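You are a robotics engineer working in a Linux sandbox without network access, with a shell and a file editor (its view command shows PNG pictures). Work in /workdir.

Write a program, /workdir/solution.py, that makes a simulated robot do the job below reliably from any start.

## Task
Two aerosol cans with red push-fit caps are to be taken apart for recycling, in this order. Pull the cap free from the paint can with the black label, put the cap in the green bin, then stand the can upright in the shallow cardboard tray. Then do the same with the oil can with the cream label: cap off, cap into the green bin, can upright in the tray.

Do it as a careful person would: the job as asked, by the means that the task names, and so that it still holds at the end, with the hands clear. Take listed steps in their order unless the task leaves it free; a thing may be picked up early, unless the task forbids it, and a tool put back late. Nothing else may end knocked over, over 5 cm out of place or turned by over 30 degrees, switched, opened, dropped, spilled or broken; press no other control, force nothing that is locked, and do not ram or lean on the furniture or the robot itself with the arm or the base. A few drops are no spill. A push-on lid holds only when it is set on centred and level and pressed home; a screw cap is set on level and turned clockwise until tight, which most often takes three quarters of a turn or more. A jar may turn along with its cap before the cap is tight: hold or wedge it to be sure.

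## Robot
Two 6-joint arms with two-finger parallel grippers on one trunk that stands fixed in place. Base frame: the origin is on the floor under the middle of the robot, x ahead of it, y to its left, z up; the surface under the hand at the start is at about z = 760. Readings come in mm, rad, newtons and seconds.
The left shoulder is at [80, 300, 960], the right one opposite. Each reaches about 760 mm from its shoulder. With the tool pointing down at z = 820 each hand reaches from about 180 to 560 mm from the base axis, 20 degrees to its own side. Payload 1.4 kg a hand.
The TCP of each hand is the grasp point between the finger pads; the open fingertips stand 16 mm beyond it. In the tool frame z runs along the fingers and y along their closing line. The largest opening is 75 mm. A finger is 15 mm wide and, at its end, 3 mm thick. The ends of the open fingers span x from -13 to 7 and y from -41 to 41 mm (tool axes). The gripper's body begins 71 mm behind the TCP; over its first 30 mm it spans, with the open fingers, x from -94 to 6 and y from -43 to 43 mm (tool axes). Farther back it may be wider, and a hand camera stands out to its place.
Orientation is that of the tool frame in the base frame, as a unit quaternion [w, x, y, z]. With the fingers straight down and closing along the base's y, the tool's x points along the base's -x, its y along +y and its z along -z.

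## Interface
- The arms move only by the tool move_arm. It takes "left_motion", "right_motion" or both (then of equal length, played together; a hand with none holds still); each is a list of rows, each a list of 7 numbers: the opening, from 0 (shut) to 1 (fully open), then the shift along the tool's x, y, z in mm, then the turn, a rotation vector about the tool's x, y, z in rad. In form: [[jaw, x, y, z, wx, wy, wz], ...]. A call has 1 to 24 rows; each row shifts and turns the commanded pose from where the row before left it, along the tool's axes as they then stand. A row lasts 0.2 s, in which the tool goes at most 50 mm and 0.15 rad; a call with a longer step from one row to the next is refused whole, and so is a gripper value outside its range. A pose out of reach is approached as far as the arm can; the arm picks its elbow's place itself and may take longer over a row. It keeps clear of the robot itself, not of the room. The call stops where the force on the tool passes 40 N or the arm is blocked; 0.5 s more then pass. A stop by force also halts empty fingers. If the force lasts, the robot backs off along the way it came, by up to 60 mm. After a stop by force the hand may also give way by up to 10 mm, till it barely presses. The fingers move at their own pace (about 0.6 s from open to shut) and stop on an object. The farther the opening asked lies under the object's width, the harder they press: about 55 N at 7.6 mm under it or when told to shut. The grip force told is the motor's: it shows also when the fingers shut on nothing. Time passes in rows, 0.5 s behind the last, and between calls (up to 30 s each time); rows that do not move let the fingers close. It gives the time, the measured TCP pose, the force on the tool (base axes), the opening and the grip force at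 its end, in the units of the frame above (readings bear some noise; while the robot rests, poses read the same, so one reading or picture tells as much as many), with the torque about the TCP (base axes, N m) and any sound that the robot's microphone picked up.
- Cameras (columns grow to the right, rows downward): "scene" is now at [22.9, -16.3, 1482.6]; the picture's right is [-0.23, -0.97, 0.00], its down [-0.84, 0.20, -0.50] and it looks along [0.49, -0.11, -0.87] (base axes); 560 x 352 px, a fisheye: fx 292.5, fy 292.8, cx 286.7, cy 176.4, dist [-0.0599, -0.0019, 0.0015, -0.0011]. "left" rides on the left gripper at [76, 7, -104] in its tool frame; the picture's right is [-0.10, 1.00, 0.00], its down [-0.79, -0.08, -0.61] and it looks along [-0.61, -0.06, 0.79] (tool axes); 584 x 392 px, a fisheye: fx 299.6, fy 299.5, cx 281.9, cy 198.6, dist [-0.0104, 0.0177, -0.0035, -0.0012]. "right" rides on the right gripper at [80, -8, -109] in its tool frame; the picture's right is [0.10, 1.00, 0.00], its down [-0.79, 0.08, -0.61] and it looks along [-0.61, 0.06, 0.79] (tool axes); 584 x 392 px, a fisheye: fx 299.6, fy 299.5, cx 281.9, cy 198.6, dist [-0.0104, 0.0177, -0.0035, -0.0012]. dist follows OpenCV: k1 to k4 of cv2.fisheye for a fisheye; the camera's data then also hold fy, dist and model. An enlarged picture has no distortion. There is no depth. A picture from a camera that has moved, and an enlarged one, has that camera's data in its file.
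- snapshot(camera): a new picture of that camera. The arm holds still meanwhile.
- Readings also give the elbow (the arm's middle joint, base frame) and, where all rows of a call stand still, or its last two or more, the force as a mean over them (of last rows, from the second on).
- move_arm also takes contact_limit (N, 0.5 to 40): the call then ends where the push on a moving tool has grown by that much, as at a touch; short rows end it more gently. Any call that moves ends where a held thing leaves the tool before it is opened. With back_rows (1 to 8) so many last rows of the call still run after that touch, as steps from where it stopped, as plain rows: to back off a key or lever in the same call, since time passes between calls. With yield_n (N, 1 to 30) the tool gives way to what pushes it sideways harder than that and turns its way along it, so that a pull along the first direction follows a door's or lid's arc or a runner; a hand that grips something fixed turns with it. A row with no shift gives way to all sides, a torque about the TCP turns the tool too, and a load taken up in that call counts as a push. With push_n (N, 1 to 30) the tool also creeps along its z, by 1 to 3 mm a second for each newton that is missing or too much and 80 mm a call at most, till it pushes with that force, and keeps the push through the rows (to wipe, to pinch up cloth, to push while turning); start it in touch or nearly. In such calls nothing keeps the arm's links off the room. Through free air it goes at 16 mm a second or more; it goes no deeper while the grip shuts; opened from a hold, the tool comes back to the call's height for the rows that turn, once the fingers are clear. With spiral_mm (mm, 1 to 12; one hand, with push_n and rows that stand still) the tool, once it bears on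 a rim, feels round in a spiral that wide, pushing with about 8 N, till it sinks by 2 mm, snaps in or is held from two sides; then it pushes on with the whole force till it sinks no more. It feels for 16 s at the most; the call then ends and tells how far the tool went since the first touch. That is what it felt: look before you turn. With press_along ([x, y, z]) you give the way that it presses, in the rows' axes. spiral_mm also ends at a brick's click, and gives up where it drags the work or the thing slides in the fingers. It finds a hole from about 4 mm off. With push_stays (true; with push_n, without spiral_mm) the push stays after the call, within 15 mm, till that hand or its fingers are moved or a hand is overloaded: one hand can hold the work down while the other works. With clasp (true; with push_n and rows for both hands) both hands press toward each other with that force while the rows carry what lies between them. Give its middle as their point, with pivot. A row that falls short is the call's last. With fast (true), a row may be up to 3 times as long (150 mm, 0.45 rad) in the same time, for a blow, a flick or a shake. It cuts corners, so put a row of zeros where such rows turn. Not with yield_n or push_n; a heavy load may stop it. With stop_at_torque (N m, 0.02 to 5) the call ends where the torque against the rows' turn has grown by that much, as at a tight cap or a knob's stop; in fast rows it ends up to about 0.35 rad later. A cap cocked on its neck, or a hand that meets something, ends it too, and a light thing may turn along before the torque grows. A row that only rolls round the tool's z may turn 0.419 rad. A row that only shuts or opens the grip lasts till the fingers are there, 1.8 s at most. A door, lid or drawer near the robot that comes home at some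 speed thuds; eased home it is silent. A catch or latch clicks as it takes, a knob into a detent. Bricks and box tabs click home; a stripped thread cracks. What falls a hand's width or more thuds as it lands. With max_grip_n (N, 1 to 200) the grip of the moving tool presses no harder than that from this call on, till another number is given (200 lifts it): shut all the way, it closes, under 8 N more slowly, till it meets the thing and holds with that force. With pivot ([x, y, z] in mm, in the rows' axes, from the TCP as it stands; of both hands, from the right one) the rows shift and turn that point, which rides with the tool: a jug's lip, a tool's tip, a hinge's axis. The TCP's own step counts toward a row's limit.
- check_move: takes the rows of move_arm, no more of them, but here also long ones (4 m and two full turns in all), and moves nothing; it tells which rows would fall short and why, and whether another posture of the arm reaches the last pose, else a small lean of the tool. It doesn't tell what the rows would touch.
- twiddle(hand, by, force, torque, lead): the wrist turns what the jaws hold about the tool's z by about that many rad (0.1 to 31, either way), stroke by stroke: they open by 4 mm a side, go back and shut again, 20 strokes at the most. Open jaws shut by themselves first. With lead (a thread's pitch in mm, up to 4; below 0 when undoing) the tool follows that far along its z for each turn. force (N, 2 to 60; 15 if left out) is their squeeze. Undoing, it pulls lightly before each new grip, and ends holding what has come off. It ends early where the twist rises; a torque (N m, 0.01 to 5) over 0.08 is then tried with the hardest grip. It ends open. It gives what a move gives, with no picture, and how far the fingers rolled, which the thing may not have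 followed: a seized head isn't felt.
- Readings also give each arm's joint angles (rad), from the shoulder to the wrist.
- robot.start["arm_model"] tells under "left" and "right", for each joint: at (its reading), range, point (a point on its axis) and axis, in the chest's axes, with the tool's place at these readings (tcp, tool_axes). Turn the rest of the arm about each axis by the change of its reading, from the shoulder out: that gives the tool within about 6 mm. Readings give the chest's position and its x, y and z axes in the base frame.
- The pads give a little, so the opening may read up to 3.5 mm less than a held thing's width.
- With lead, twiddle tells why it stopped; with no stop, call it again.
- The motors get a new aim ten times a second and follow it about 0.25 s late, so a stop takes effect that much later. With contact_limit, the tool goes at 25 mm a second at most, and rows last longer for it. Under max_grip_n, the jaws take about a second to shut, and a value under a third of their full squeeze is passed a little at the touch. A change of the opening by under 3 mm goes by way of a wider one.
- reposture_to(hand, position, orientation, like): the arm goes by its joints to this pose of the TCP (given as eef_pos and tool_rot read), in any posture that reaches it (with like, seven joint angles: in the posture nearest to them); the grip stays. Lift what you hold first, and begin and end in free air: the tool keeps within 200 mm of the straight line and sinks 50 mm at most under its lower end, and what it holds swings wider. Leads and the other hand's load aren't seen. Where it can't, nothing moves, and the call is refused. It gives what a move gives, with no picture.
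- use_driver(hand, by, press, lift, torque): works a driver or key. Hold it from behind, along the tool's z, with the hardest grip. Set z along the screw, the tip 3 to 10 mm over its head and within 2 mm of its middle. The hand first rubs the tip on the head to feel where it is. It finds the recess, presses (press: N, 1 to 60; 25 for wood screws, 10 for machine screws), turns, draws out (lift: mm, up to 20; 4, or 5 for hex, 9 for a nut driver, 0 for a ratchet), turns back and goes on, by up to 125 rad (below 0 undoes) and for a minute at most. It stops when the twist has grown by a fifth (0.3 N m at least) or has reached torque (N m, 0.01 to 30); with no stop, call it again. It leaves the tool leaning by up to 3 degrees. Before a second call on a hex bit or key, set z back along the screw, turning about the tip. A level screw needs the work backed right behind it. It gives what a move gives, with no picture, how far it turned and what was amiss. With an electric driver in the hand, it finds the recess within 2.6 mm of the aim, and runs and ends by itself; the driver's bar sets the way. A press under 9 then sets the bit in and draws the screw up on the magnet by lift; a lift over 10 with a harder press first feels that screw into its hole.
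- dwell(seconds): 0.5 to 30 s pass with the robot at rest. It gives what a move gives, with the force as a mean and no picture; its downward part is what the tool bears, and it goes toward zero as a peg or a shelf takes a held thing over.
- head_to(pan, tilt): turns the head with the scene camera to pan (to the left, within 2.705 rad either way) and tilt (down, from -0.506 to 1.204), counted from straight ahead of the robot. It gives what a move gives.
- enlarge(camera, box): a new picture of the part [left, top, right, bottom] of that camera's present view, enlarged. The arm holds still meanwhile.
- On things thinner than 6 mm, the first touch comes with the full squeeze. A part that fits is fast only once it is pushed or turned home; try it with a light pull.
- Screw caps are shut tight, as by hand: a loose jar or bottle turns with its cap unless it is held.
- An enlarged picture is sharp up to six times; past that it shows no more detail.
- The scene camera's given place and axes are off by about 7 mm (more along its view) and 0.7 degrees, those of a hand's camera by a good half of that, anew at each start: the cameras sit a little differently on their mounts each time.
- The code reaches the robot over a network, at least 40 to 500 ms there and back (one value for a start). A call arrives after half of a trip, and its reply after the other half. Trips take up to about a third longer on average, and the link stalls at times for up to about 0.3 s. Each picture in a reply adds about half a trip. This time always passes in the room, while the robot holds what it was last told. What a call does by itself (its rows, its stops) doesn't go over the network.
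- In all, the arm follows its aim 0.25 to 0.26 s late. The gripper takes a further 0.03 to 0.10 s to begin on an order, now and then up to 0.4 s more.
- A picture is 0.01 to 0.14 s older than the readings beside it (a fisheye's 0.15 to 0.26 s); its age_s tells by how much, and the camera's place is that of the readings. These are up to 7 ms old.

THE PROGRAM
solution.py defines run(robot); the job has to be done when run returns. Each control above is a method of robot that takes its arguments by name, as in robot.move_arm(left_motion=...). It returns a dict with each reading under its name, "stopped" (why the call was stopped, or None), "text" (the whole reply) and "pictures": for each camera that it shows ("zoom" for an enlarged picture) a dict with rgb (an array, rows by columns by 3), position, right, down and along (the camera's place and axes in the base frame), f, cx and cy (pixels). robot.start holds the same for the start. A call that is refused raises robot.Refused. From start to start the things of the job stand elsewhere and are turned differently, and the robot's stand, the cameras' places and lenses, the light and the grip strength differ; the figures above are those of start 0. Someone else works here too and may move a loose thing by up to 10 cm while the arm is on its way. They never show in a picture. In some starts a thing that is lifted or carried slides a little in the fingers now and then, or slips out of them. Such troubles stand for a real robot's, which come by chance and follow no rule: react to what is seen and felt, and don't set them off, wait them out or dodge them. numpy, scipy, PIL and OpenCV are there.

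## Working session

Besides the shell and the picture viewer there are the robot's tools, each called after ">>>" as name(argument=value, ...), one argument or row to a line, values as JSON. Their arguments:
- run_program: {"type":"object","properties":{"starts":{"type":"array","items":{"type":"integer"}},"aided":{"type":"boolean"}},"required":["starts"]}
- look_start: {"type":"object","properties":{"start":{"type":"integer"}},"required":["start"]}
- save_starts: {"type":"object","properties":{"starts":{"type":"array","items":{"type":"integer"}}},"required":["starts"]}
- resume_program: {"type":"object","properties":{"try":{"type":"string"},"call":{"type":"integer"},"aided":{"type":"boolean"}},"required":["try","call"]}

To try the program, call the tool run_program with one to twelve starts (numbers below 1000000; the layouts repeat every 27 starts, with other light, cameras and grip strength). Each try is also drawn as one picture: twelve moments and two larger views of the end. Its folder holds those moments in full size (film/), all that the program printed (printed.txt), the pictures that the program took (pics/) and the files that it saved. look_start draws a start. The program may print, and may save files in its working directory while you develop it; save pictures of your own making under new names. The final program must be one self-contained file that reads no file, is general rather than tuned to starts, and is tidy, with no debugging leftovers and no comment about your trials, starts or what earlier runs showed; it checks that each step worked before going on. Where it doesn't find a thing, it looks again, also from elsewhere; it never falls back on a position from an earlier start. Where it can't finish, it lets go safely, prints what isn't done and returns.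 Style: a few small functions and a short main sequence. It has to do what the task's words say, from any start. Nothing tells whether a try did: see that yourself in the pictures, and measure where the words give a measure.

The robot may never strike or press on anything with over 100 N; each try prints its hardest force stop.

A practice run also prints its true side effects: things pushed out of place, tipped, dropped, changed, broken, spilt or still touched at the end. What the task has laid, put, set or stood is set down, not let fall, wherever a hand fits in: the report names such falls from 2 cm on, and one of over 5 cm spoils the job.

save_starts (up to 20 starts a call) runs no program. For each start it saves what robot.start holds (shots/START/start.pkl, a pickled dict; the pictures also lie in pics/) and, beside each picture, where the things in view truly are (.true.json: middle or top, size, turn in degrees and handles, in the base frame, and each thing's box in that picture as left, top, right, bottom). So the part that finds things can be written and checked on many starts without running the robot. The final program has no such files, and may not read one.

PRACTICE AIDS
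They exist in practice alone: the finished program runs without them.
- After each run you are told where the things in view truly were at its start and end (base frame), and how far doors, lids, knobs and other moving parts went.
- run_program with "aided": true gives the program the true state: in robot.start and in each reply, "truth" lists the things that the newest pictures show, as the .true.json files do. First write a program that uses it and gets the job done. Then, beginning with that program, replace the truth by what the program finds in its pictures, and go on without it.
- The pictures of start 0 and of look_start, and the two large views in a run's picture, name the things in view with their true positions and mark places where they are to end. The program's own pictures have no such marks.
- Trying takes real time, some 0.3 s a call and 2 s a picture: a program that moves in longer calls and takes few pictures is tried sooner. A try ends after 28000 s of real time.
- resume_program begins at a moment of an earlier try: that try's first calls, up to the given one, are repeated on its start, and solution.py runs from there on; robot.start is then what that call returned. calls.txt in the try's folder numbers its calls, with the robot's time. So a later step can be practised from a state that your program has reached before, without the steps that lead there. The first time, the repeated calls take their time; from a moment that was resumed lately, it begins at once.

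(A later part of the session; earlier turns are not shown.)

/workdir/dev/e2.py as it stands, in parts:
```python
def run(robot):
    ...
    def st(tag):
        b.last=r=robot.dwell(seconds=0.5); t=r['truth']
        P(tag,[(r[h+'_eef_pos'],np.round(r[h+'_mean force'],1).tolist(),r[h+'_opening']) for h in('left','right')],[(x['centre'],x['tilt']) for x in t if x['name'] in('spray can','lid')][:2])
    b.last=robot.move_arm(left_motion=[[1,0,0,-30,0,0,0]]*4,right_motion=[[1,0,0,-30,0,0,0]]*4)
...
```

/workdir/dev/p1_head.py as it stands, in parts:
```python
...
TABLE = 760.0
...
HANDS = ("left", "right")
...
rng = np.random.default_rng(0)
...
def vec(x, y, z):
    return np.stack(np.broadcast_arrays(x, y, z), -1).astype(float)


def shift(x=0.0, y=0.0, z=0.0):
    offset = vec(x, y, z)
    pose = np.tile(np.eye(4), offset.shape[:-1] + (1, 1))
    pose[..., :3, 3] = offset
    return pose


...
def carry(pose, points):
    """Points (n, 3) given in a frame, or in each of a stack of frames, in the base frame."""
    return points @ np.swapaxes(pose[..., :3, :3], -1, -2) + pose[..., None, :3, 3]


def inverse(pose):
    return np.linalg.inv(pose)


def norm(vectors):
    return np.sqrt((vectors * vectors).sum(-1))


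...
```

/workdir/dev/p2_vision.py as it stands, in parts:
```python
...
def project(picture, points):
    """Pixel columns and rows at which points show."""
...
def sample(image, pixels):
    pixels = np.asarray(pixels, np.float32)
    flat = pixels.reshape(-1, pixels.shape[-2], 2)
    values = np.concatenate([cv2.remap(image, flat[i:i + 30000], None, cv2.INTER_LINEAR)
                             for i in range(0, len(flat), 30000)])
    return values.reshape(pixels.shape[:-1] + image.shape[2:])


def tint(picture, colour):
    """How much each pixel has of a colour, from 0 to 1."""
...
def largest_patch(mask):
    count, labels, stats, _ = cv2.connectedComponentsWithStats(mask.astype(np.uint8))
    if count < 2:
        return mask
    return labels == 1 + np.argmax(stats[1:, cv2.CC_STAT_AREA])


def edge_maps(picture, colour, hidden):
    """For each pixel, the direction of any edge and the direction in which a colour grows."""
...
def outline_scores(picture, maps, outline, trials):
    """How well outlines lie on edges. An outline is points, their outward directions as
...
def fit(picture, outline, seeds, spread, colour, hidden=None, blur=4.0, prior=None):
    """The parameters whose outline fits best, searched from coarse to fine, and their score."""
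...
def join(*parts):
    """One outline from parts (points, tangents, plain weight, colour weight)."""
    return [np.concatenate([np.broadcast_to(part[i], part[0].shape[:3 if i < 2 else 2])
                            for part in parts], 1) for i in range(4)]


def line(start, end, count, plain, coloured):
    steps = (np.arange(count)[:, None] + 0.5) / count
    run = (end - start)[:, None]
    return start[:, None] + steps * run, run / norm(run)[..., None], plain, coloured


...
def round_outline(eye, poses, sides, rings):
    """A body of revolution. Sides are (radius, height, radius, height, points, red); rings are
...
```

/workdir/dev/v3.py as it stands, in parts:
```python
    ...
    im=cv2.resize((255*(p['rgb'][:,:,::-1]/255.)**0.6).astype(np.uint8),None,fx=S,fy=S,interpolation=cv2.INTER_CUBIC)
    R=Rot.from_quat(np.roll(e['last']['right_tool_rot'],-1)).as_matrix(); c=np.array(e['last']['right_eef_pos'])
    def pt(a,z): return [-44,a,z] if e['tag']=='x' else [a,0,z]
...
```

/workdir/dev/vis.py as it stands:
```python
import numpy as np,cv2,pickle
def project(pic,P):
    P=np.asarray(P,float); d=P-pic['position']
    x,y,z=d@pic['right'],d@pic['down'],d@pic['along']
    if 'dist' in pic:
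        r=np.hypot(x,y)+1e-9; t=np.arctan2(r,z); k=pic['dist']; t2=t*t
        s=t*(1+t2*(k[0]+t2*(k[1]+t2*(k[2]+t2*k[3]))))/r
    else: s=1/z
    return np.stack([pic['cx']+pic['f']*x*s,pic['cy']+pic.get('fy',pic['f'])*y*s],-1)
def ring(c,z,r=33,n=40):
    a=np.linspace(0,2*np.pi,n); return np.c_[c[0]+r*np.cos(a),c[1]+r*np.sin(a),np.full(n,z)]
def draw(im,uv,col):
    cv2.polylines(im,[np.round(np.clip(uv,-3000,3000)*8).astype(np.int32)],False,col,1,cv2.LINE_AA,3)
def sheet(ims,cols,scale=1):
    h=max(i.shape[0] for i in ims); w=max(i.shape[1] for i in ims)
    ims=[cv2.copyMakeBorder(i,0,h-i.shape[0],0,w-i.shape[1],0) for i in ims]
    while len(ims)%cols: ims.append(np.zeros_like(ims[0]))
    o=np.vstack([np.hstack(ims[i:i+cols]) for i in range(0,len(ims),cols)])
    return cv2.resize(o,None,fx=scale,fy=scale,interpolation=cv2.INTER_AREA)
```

View /workdir/pics/a.png

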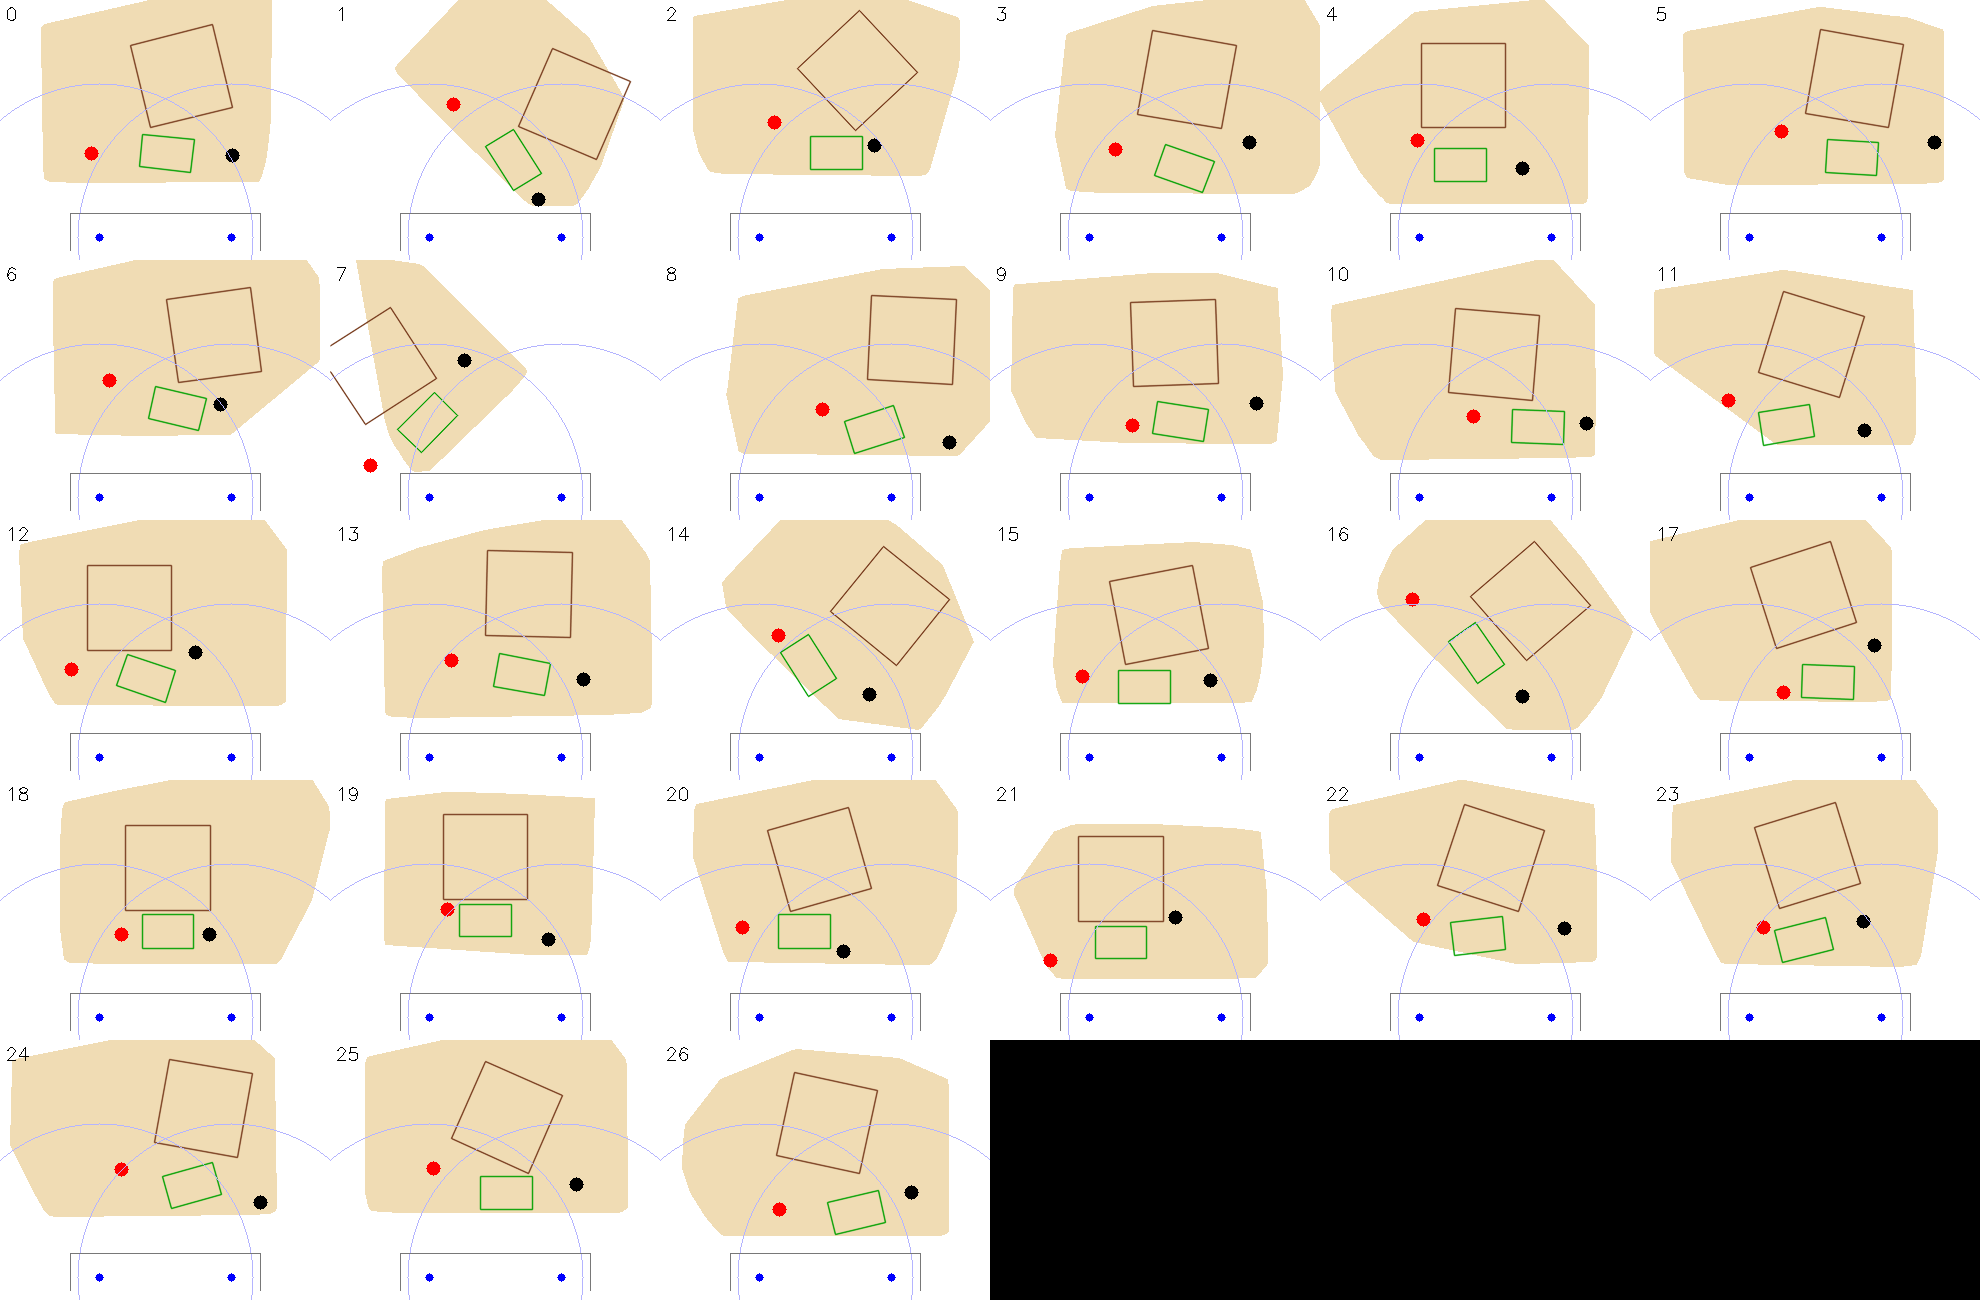

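```bash
cd /workdir/dev; cat > v5.py <<'E'
exec(open('p1_head.py').read()+open('p2_vision.py').read())
import pickle,json
from vis import sheet
ims=[]
for s in (14,16,1,7,18,23):
    p=pickle.load(open(f'../shots/{s}/start.pkl','rb'))['pictures']['scene']
    m=largest_patch(tint(p,'green')>.5); r,c=np.nonzero(m); r0,c0=int(r.mean()),int(c.mean())
    im=cv2.getRectSubPix(p['rgb'][:,:,::-1].copy(),(130,110),(c0,r0))
    ims.append(cv2.resize((255*(im/255.)**.6).astype(np.uint8),None,fx=4,fy=4,interpolation=cv2.INTER_CUBIC))
cv2.imwrite('../pics/a.png',sheet(ims,3))
L=pickle.load(open('../runs/009_start18/log.pkl','rb'))
print([(l['tag'],l['cam']) for l in L])
L5=pickle.load(open('../runs/005_start23/log.pkl','rb'))
print([(l['tag'],l['cam']) for l in L5])
ims=[l['pic']['rgb'][:,:,::-1] for l in L+L5 if l['cam']!='scene'][:6]
cv2.imwrite('../pics/b.png',sheet(ims,3))
E
python v5.py
```

```text
[('', 'scene'), ('', 'scene'), ('pre', 'left'), ('at', 'left'), ('grip', 'left'), ('', 'scene'), ('', 'scene'), ('', 'scene'), ('end', 'left'), ('end', 'right')]
[('80 70', 'right'), ('60 110', 'right'), ('60 70', 'right'), ('45 110', 'right'), ('45 70', 'right'), ('25 110', 'right'), ('25 70', 'right'), ('shut', 'right'), ('80 70', 'left'), ('60 110', 'left'), ('60 70', 'left'), ('45 110', 'left'), ('45 70', 'left'), ('25 110', 'left'), ('25 70', 'left'), ('shut', 'left')]
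```

View /workdir/pics/a.png

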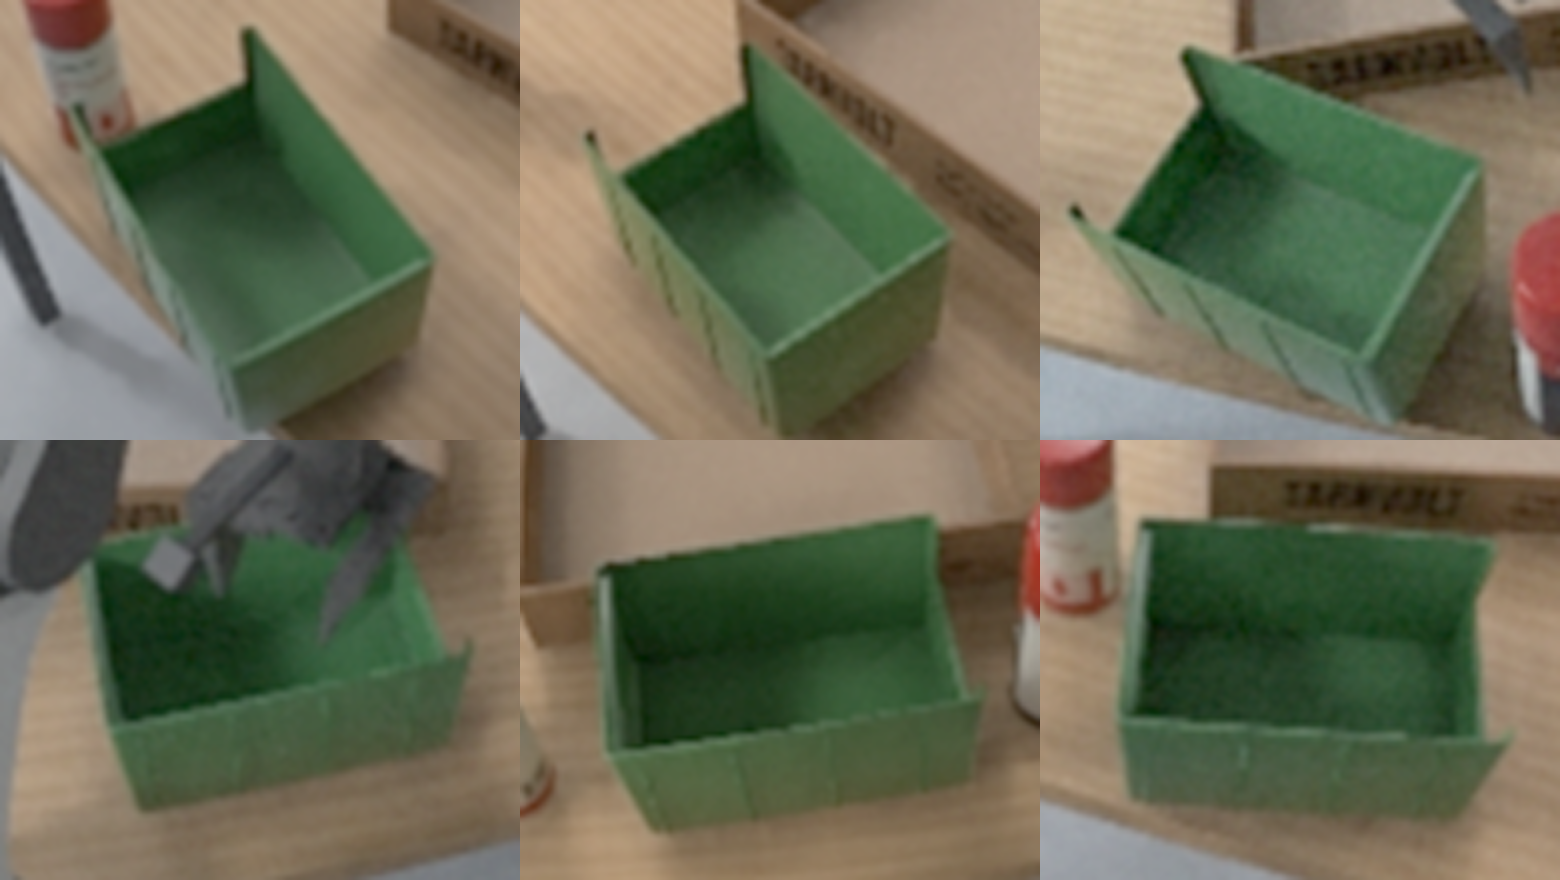

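View /workdir/pics/b.png

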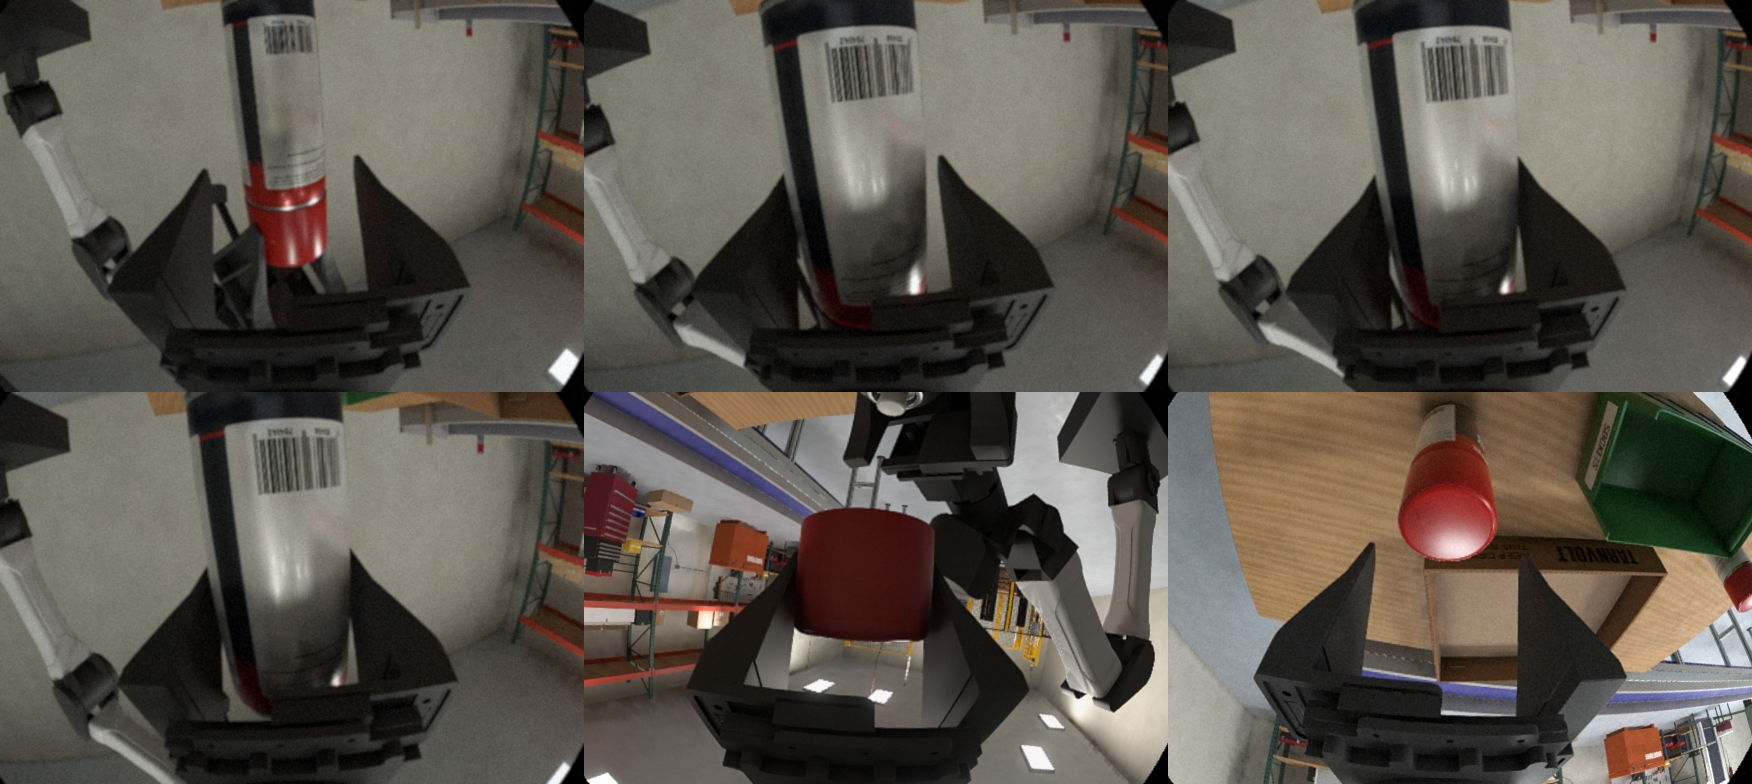

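```bash
cd /workdir/dev; cat > t_finger.py <<'E'
exec(open('p1_head.py').read()+open('p2_vision.py').read())
import pickle,json
from vis import sheet
np.set_printoptions(precision=1,suppress=True,linewidth=160)
def tool(d,h):
    T=shift(*d[h+'_eef_pos']); T[:3,:3]=Rotation.from_quat(np.roll(d[h+'_tool_rot'],-1)).as_matrix(); return T
# average the pictures on the planes x=7 (finger's flat face) and y=37.5 (pad face)
A=[];B=[]
for s in range(27):
    d=pickle.load(open(f'../shots/{s}/start.pkl','rb'))
    for h in HANDS:
        p=d['pictures'][h]; T=tool(d,h); g=np.log(p['rgb'].astype(np.float32).mean(-1)+15)
        Y,Z=np.meshgrid(np.arange(20,80,.125),np.arange(25,-75,-.125))
        X2,Z2=np.meshgrid(np.arange(20,-100,-.125),np.arange(25,-75,-.125))
        for sg in(1,-1):
            A.append(sample(g,project(p,carry(T,vec(7,sg*Y,Z))))); B.append(sample(g,project(p,carry(T,vec(X2,sg*37.5,Z2)))))
def show(a,x0,sx):
    m=np.mean(a,0); m=((m-m.min())/(m.max()-m.min())*255).astype(np.uint8); im=cv2.cvtColor(m,8)
    for z in range(20,-75,-10): r=int((25-z)*8); cv2.line(im,(0,r),(2000,r),(0,120,255),1); cv2.putText(im,str(z),(0,r),0,.4,(0,0,255))
    for k in range(0,im.shape[1],80): cv2.line(im,(k,0),(k,2000),(0,120,255),1); cv2.putText(im,str(x0+sx*k//8),(k,12),0,.4,(0,0,255))
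    return im
cv2.imwrite('../pics/a.png',np.hstack([show(A,20,1),show(B,20,-1)]))
E
python t_finger.py
```

```text
(no output)
```

View /workdir/pics/a.png

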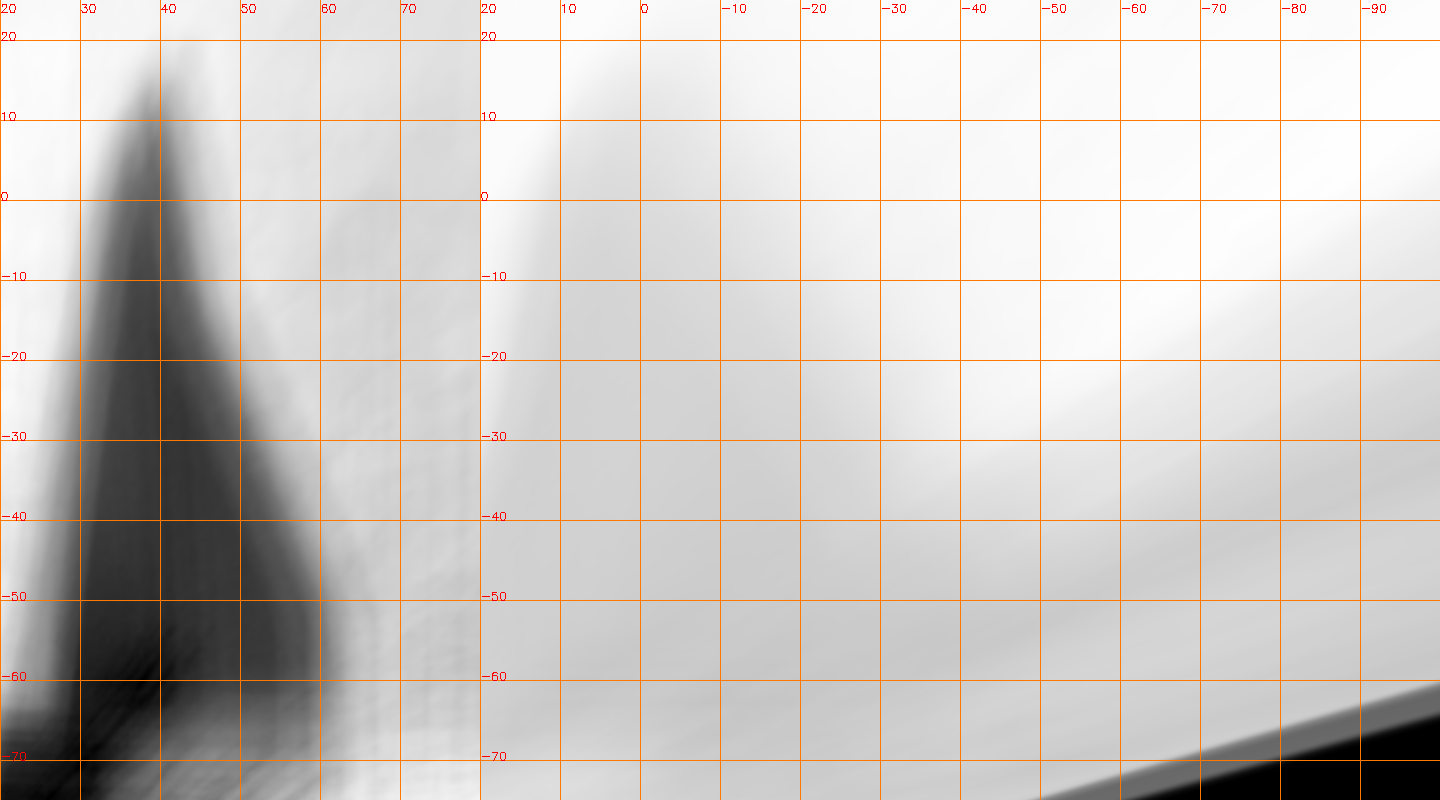

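```bash
cd /workdir/dev; cat > t_finger2.py <<'E'
exec(open('t_finger.py').read().split('# average')[0])
from scipy.optimize import minimize
E=np.array([[-24,37.5,-40],[-17,37.5,-17],[-6,37.5,9],[5,37.5,16],[7,40,15],[7,43.5,0],[7,46,-13],[7,61.5,-51]],float)
def outline(T,E):
    def f(x):
        parts=[]
        for sg in(1,-1):
            P=carry(T@shift(*-x.T),(E*[1,sg,1])[::sg])
            parts+=[line(P[:,i],P[:,i+1],int(3+norm(np.diff(E[::sg],axis=0))[i]/4),1.0,1.0) for i in range(len(E)-1)]
        return join(*parts)
    return f
D=[]
for s in range(27):
    d=pickle.load(open(f'../shots/{s}/start.pkl','rb'))
    for h in HANDS: D.append((d['pictures'][h],tool(d,h)))
M=[cv2.GaussianBlur(edge_maps(p,'dark',None),(0,0),.7) for p,T in D]
for it in range(4):
    R=[fit(p,outline(T,E),rng.normal(0,3,(400,3)),np.array([1.5]*3),'dark',blur=3) for p,T in D]
    X=np.array([r[0] for r in R]); S=np.array([r[1] for r in R]); g=S>np.percentile(S,20)
    m=X[g].mean(0); print(S.mean().round(2),S.min().round(2),m,X[g].std(0)); m[1]=0; X-=m
    free=np.ones((8,3),bool); free[:4,1]=False; free[4:,0]=False; free[0,2]=False
    def cost(v):
        F=E.copy(); F[free]=v
        return -np.mean([outline_scores(p,mm,outline(T,F),x[None])[0] for (p,T),mm,x,k in zip(D,M,X,g) if k][::2])+1e-4*((F-E)**2).sum()
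    E[free]=minimize(cost,E[free],method='L-BFGS-B',options=dict(eps=.1,maxiter=12)).x; print(E.tolist().__repr__()[:0],E.round(1).tolist())
ims=[]
for i in [*np.argsort(S)[:3],*np.argsort(S)[[20,30,50]]]:
    p,T=D[i]; im=cv2.resize(p['rgb'][:,:,::-1],None,fx=2,fy=2)
    for uv in project(p,outline(T,E)(X[i][None])[0])[0]: cv2.circle(im,tuple(np.round(((uv+.5)*2-.5)*4).astype(int)),4,(0,255,0),-1,cv2.LINE_AA,2)
    ims.append(im[250:700,200:1000]); print(i,S[i],X[i])
cv2.imwrite('../pics/a.png',sheet(ims,2))
E
time python t_finger2.py
```

```text
0.28 0.01 [ 1.8 -0.7 -3.1] [3.4 2.1 3.9]
 [[-25.3, 37.5, -40.0], [-22.7, 37.5, -12.6], [-9.3, 37.5, 11.7], [6.0, 37.5, 15.1], [7.0, 40.1, 15.1], [7.0, 42.7, -1.2], [7.0, 45.1, -13.4], [7.0, 61.2, -52.3]]
0.3 0.02 [ 0.2 -0.4 -0.6] [3.5 2.2 4.1]
 [[-25.7, 37.5, -40.0], [-23.8, 37.5, -12.2], [-9.3, 37.5, 11.6], [6.0, 37.5, 15.2], [7.0, 40.1, 14.9], [7.0, 42.8, -1.5], [7.0, 45.0, -13.4], [7.0, 60.9, -51.7]]
0.31 0.02 [ 0.1 -0.4 -0.4] [3.4 2.2 3.9]
 [[-25.7, 37.5, -40.0], [-23.8, 37.5, -12.2], [-9.3, 37.5, 11.6], [6.0, 37.5, 15.2], [7.0, 40.1, 14.9], [7.0, 42.8, -1.5], [7.0, 45.0, -13.4], [7.0, 60.9, -51.7]]
0.31 0.01 [ 0.1 -0.3 -0.4] [3.5 2.2 4. ]
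 [[-25.7, 37.5, -40.0], [-23.8, 37.5, -12.2], [-9.3, 37.5, 11.6], [6.0, 37.5, 15.2], [7.0, 40.1, 14.9], [7.0, 42.8, -1.5], [7.0, 45.0, -13.4], [7.0, 60.9, -51.7]]
1 0.009191098192981419 [ 1.3 -8.2 -4. ]
30 0.22279892274142638 [ 6.6 -2.9 -5.6]
33 0.24551759159226338 [-0.8  0.4 -2.9]
9 0.28127290082496964 [-4.3  0.5  9. ]
48 0.29991415760743256 [ 5.2 -0.2 -5.6]
8 0.4192647079899044 [ 8.8  0.6 -6.5]
real	0m59.139s
user	1m0.460s
sys	0m0.947s
```

View /workdir/pics/a.png

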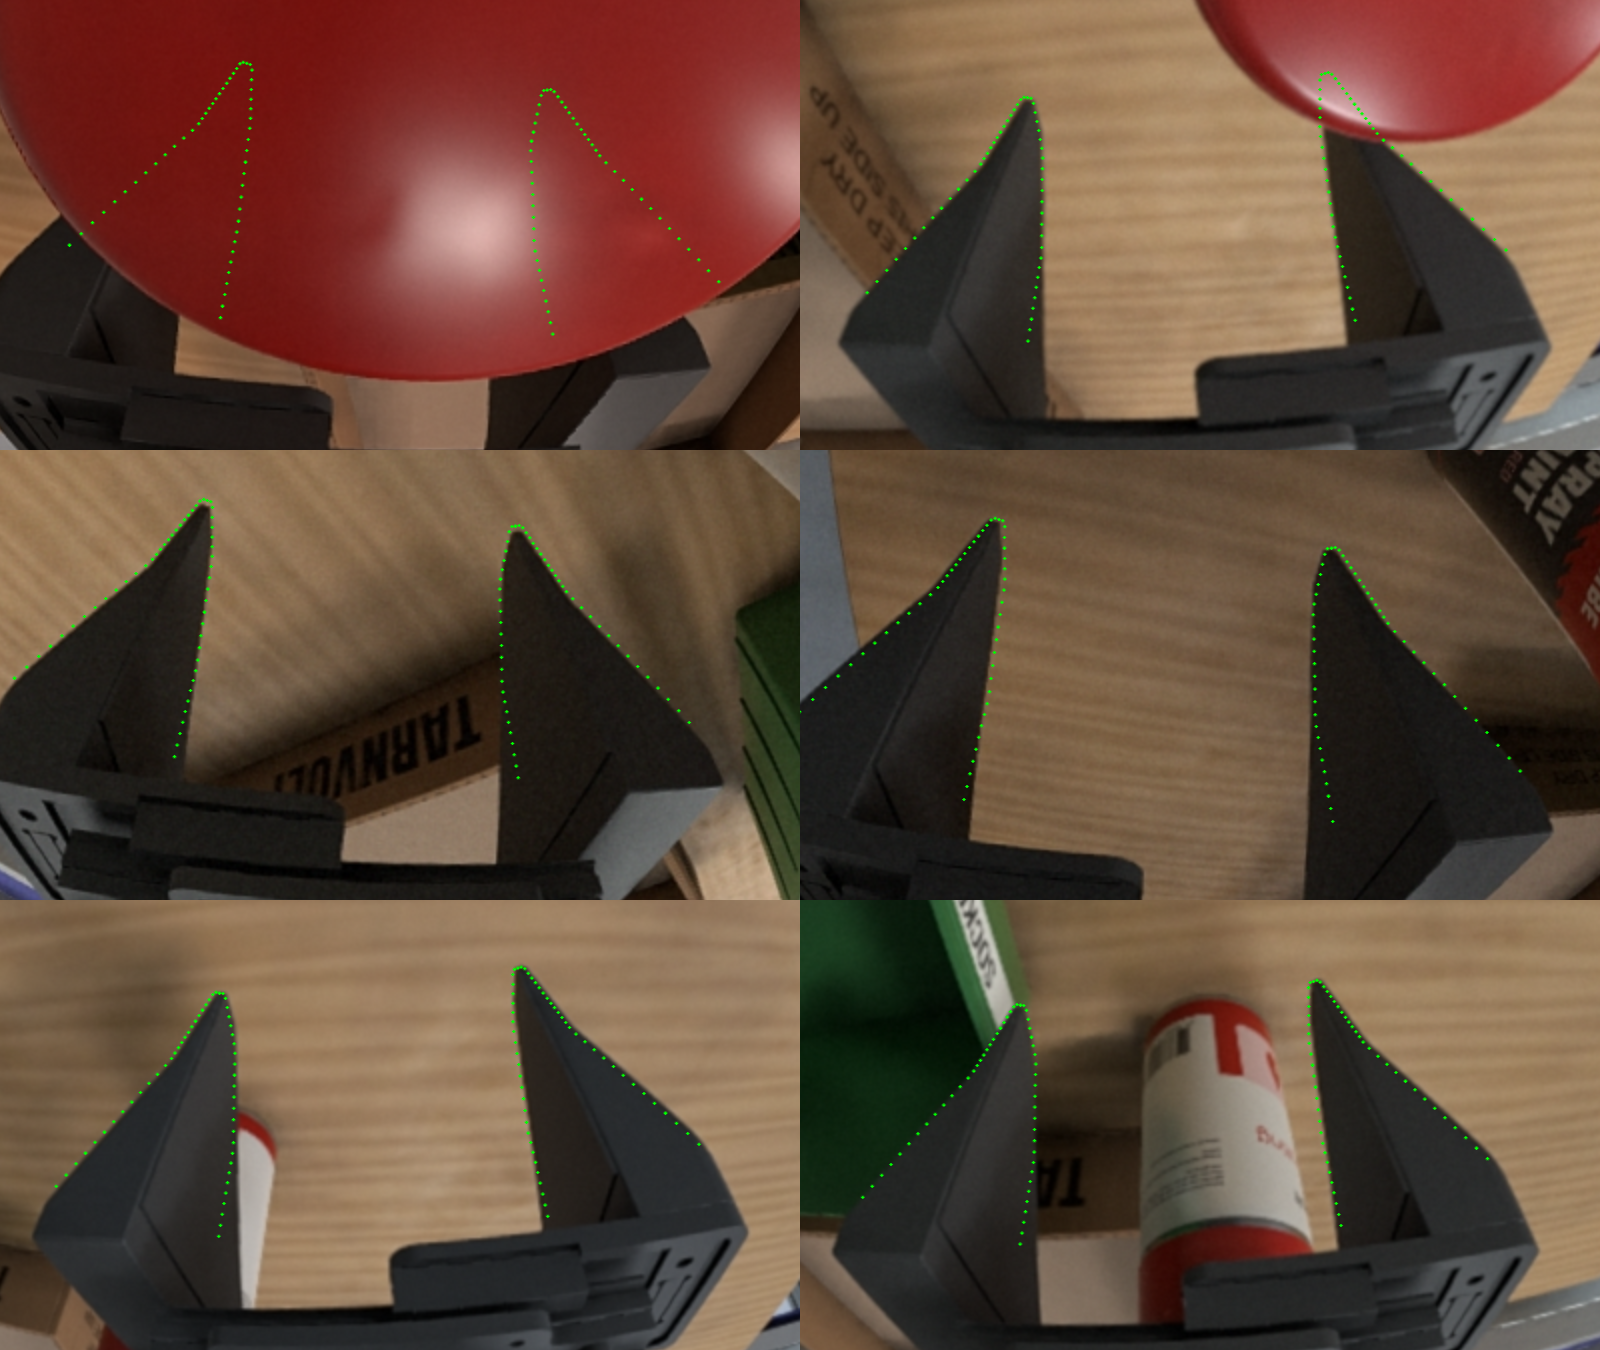

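```bash
cd /workdir/dev; sed -i 's/^E=np.array(.*/E=np.array([[-62,37.5,-43],[-24,37.5,-10],[-8,37.5,12],[5,37.5,16],[7,40,15],[7,43,0],[7,45.5,-13],[7,61,-51]],float)/; s/\/4),1.0,1.0)/\/4),1.0,-1.0)/; s/\[\*np.argsort(S)\[:3\],\*np.argsort(S)\[\[20,30,50\]\]\]/np.argsort(S)[[2,9,30,50]]/' t_finger2.py; python t_finger2.py
```

```text
0.92 0.18 [-0.3 -0.3  1.9] [3.3 2.2 4. ]
 [[-54.8, 37.5, -43.0], [-20.4, 37.5, -12.0], [-9.3, 37.5, 12.1], [8.1, 37.5, 11.7], [7.0, 39.9, 14.2], [7.0, 42.5, 0.7], [7.0, 44.7, -11.6], [7.0, 60.1, -49.7]]
1.02 0.22 [-0.1 -0.3  0.5] [3.3 2.2 3.9]
 [[-44.2, 37.5, -43.0], [-23.3, 37.5, -11.4], [-6.7, 37.5, 11.0], [6.8, 37.5, 14.8], [7.0, 40.4, 12.8], [7.0, 42.6, -0.0], [7.0, 44.7, -12.0], [7.0, 59.1, -47.4]]
1.15 0.18 [-0.1 -0.5  0.5] [3.1 2.1 3.8]
 [[-43.2, 37.5, -43.0], [-22.9, 37.5, -11.6], [-6.6, 37.5, 11.4], [6.8, 37.5, 13.5], [7.0, 39.9, 14.1], [7.0, 42.5, 0.2], [7.0, 44.4, -11.7], [7.0, 59.1, -47.2]]
1.17 0.16 [-0.1 -0.5  0.1] [3.1 2.1 3.7]
 [[-42.9, 37.5, -43.0], [-22.9, 37.5, -11.7], [-6.2, 37.5, 11.7], [7.0, 37.5, 13.1], [7.0, 39.9, 14.0], [7.0, 42.5, 0.2], [7.0, 44.6, -12.5], [7.0, 59.1, -47.2]]
0 0.7411555593051031 [ 8.   2.9 -7.3]
37 0.989173915587281 [ 2.4  0.9 -3.7]
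50 1.241021886993123 [ 1.  -0.1 -1.5]
16 1.399821429518843 [0.6 0.7 0.3]
```

View /workdir/pics/a.png

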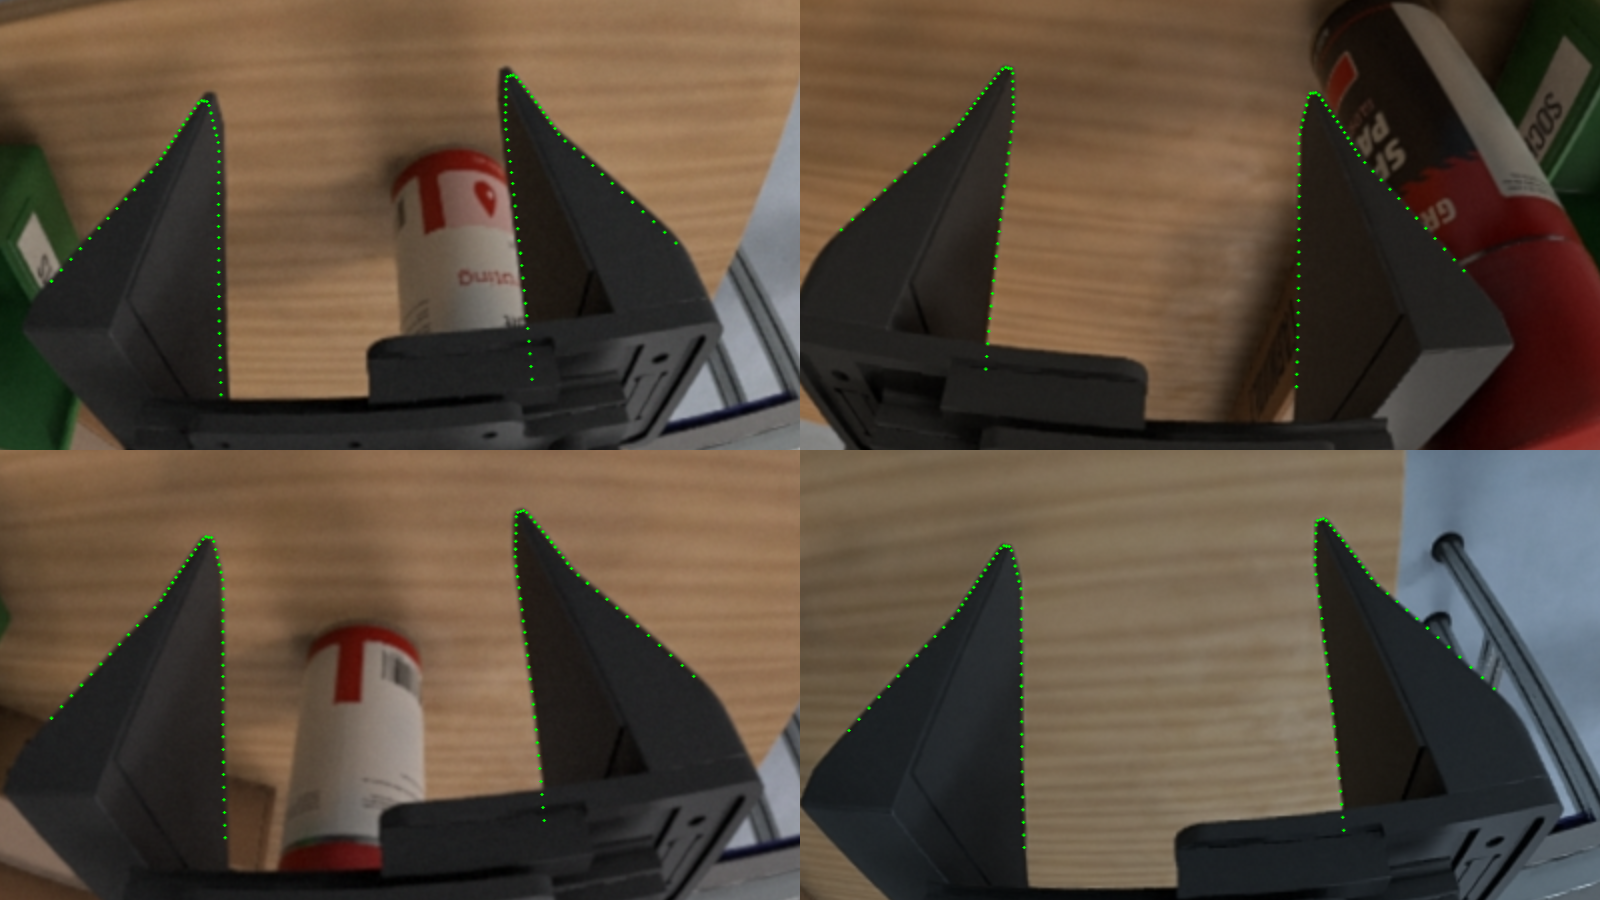

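```bash
cd /workdir/dev; cat > t_plate.py <<'E'
exec(open('p1_head.py').read()+open('p2_vision.py').read())
import pickle,json,time
from vis import sheet
np.set_printoptions(precision=1,suppress=True,linewidth=160)
def nudge(p,x):
    R=np.tile(np.eye(4),(len(x),1,1)); R[:,:3,:3]=Rotation.from_rotvec(x[:,:3]/1000).as_matrix()
    return shift(*p['position'])@R@shift(*(x[:,3:]*p['along']-p['position']).T)
def outline(p,E):
    def f(x):
        P=carry(nudge(p,x),E)
        return join(*[line(P[:,i],P[:,i+1],n,1.0,1.0) for i,n in enumerate((15,30,15))])
    return f
def moved(p,x):
    T=inverse(nudge(p,x[None])[0]); q=dict(p); q['position']=carry(T,p['position'][None])[0]
    for k in('right','down','along'): q[k]=T[:3,:3]@p[k]
    return q
def capped(rim,top): return [(33,0,33,rim,14,0),(33,rim,32,top-3,8,1)],[(33,1,'foot',8,0),(33,rim,'band',8,.5),(31,top-1,'top',12,1)]
import sys
fx,fy,fz=map(float,sys.argv[1:4])
E=np.array([[40,-fy,fz],[fx,-fy,fz],[fx,fy,fz],[40,fy,fz]],float)
ims=[];X=[];err=[]
for s in range(27):
    p=pickle.load(open(f'../shots/{s}/start.pkl','rb'))['pictures']['scene']
    p={k:np.array(v) if k in('position','right','down','along') else v for k,v in p.items()}
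    th={t['name']:t for t in json.load(open(f'../shots/{s}/pics/000_scene.true.json'))['things']}
    x,sc=fit(p,outline(p,E),rng.normal(0,15,(1500,4)),np.array([6]*4),'dark',blur=3); X.append(x)
    im=cv2.resize(p['rgb'][:,:,::-1],None,fx=2,fy=2)
    for uv in project(p,outline(p,E)(x[None])[0])[0]: cv2.circle(im,tuple(np.round(((uv+.5)*2-.5)*4).astype(int)),5,(0,255,0),-1,cv2.LINE_AA,2)
    ims.append(im[330:]); out=f'{s} {sc:.2f} {x}'
    for name,rim,top in(('spray can',147,199),('penetrating oil can',130,176)):
        if name not in th: continue
        c=np.array(th[name]['centre'][:2]); e=[]
        for q in(p,moved(p,x)):
            oc=lambda x:round_outline(q['position'],shift(x[:,0],x[:,1],TABLE),*capped(rim,top))
            y,k=fit(q,oc,rng.normal(c,20,(300,2)),[8,8],'red',blur=2.5); e+=list(y-c)
        if k>.75 and sc>.5: err.append(e)
    if s%3==0: print(out)
err=np.array(err); print(len(err),np.median(X,0),np.std(X,0),err.mean(0),err.std(0),abs(err-err.mean(0)).max(0))
cv2.imwrite('../pics/a.png',sheet([ims[i] for i in(0,3,6,9)],2,.8))
E
python t_plate.py 170 430 893
```

```text
0 0.93 [ 4.3 17.1  4.9 31.8]
3 0.27 [  0.4 -64.  -12.   37.8]
6 0.06 [11.1 47.3 25.5  6.9]
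9 0.18 [ 19.3   1.5  -6.8 -13.2]
12 0.39 [-22.9  -2.  -16.  -31. ]
15 0.88 [-2.4 32.5 10.3 36.8]
18 0.75 [16.2 31.2  1.1 26.3]
21 0.73 [ 1.7 41.7  4.5 31.6]
24 0.88 [-5.3 36.5  5.7 34.9]
31 [ 2.1 27.2  1.2 26.3] [13.7 25.5 11.6 21.3] [ 6.4  0.4 41.4 -3.8] [ 8.5  7.8 13.7 21.5] [33.  21.6 44.2 42.8]
```

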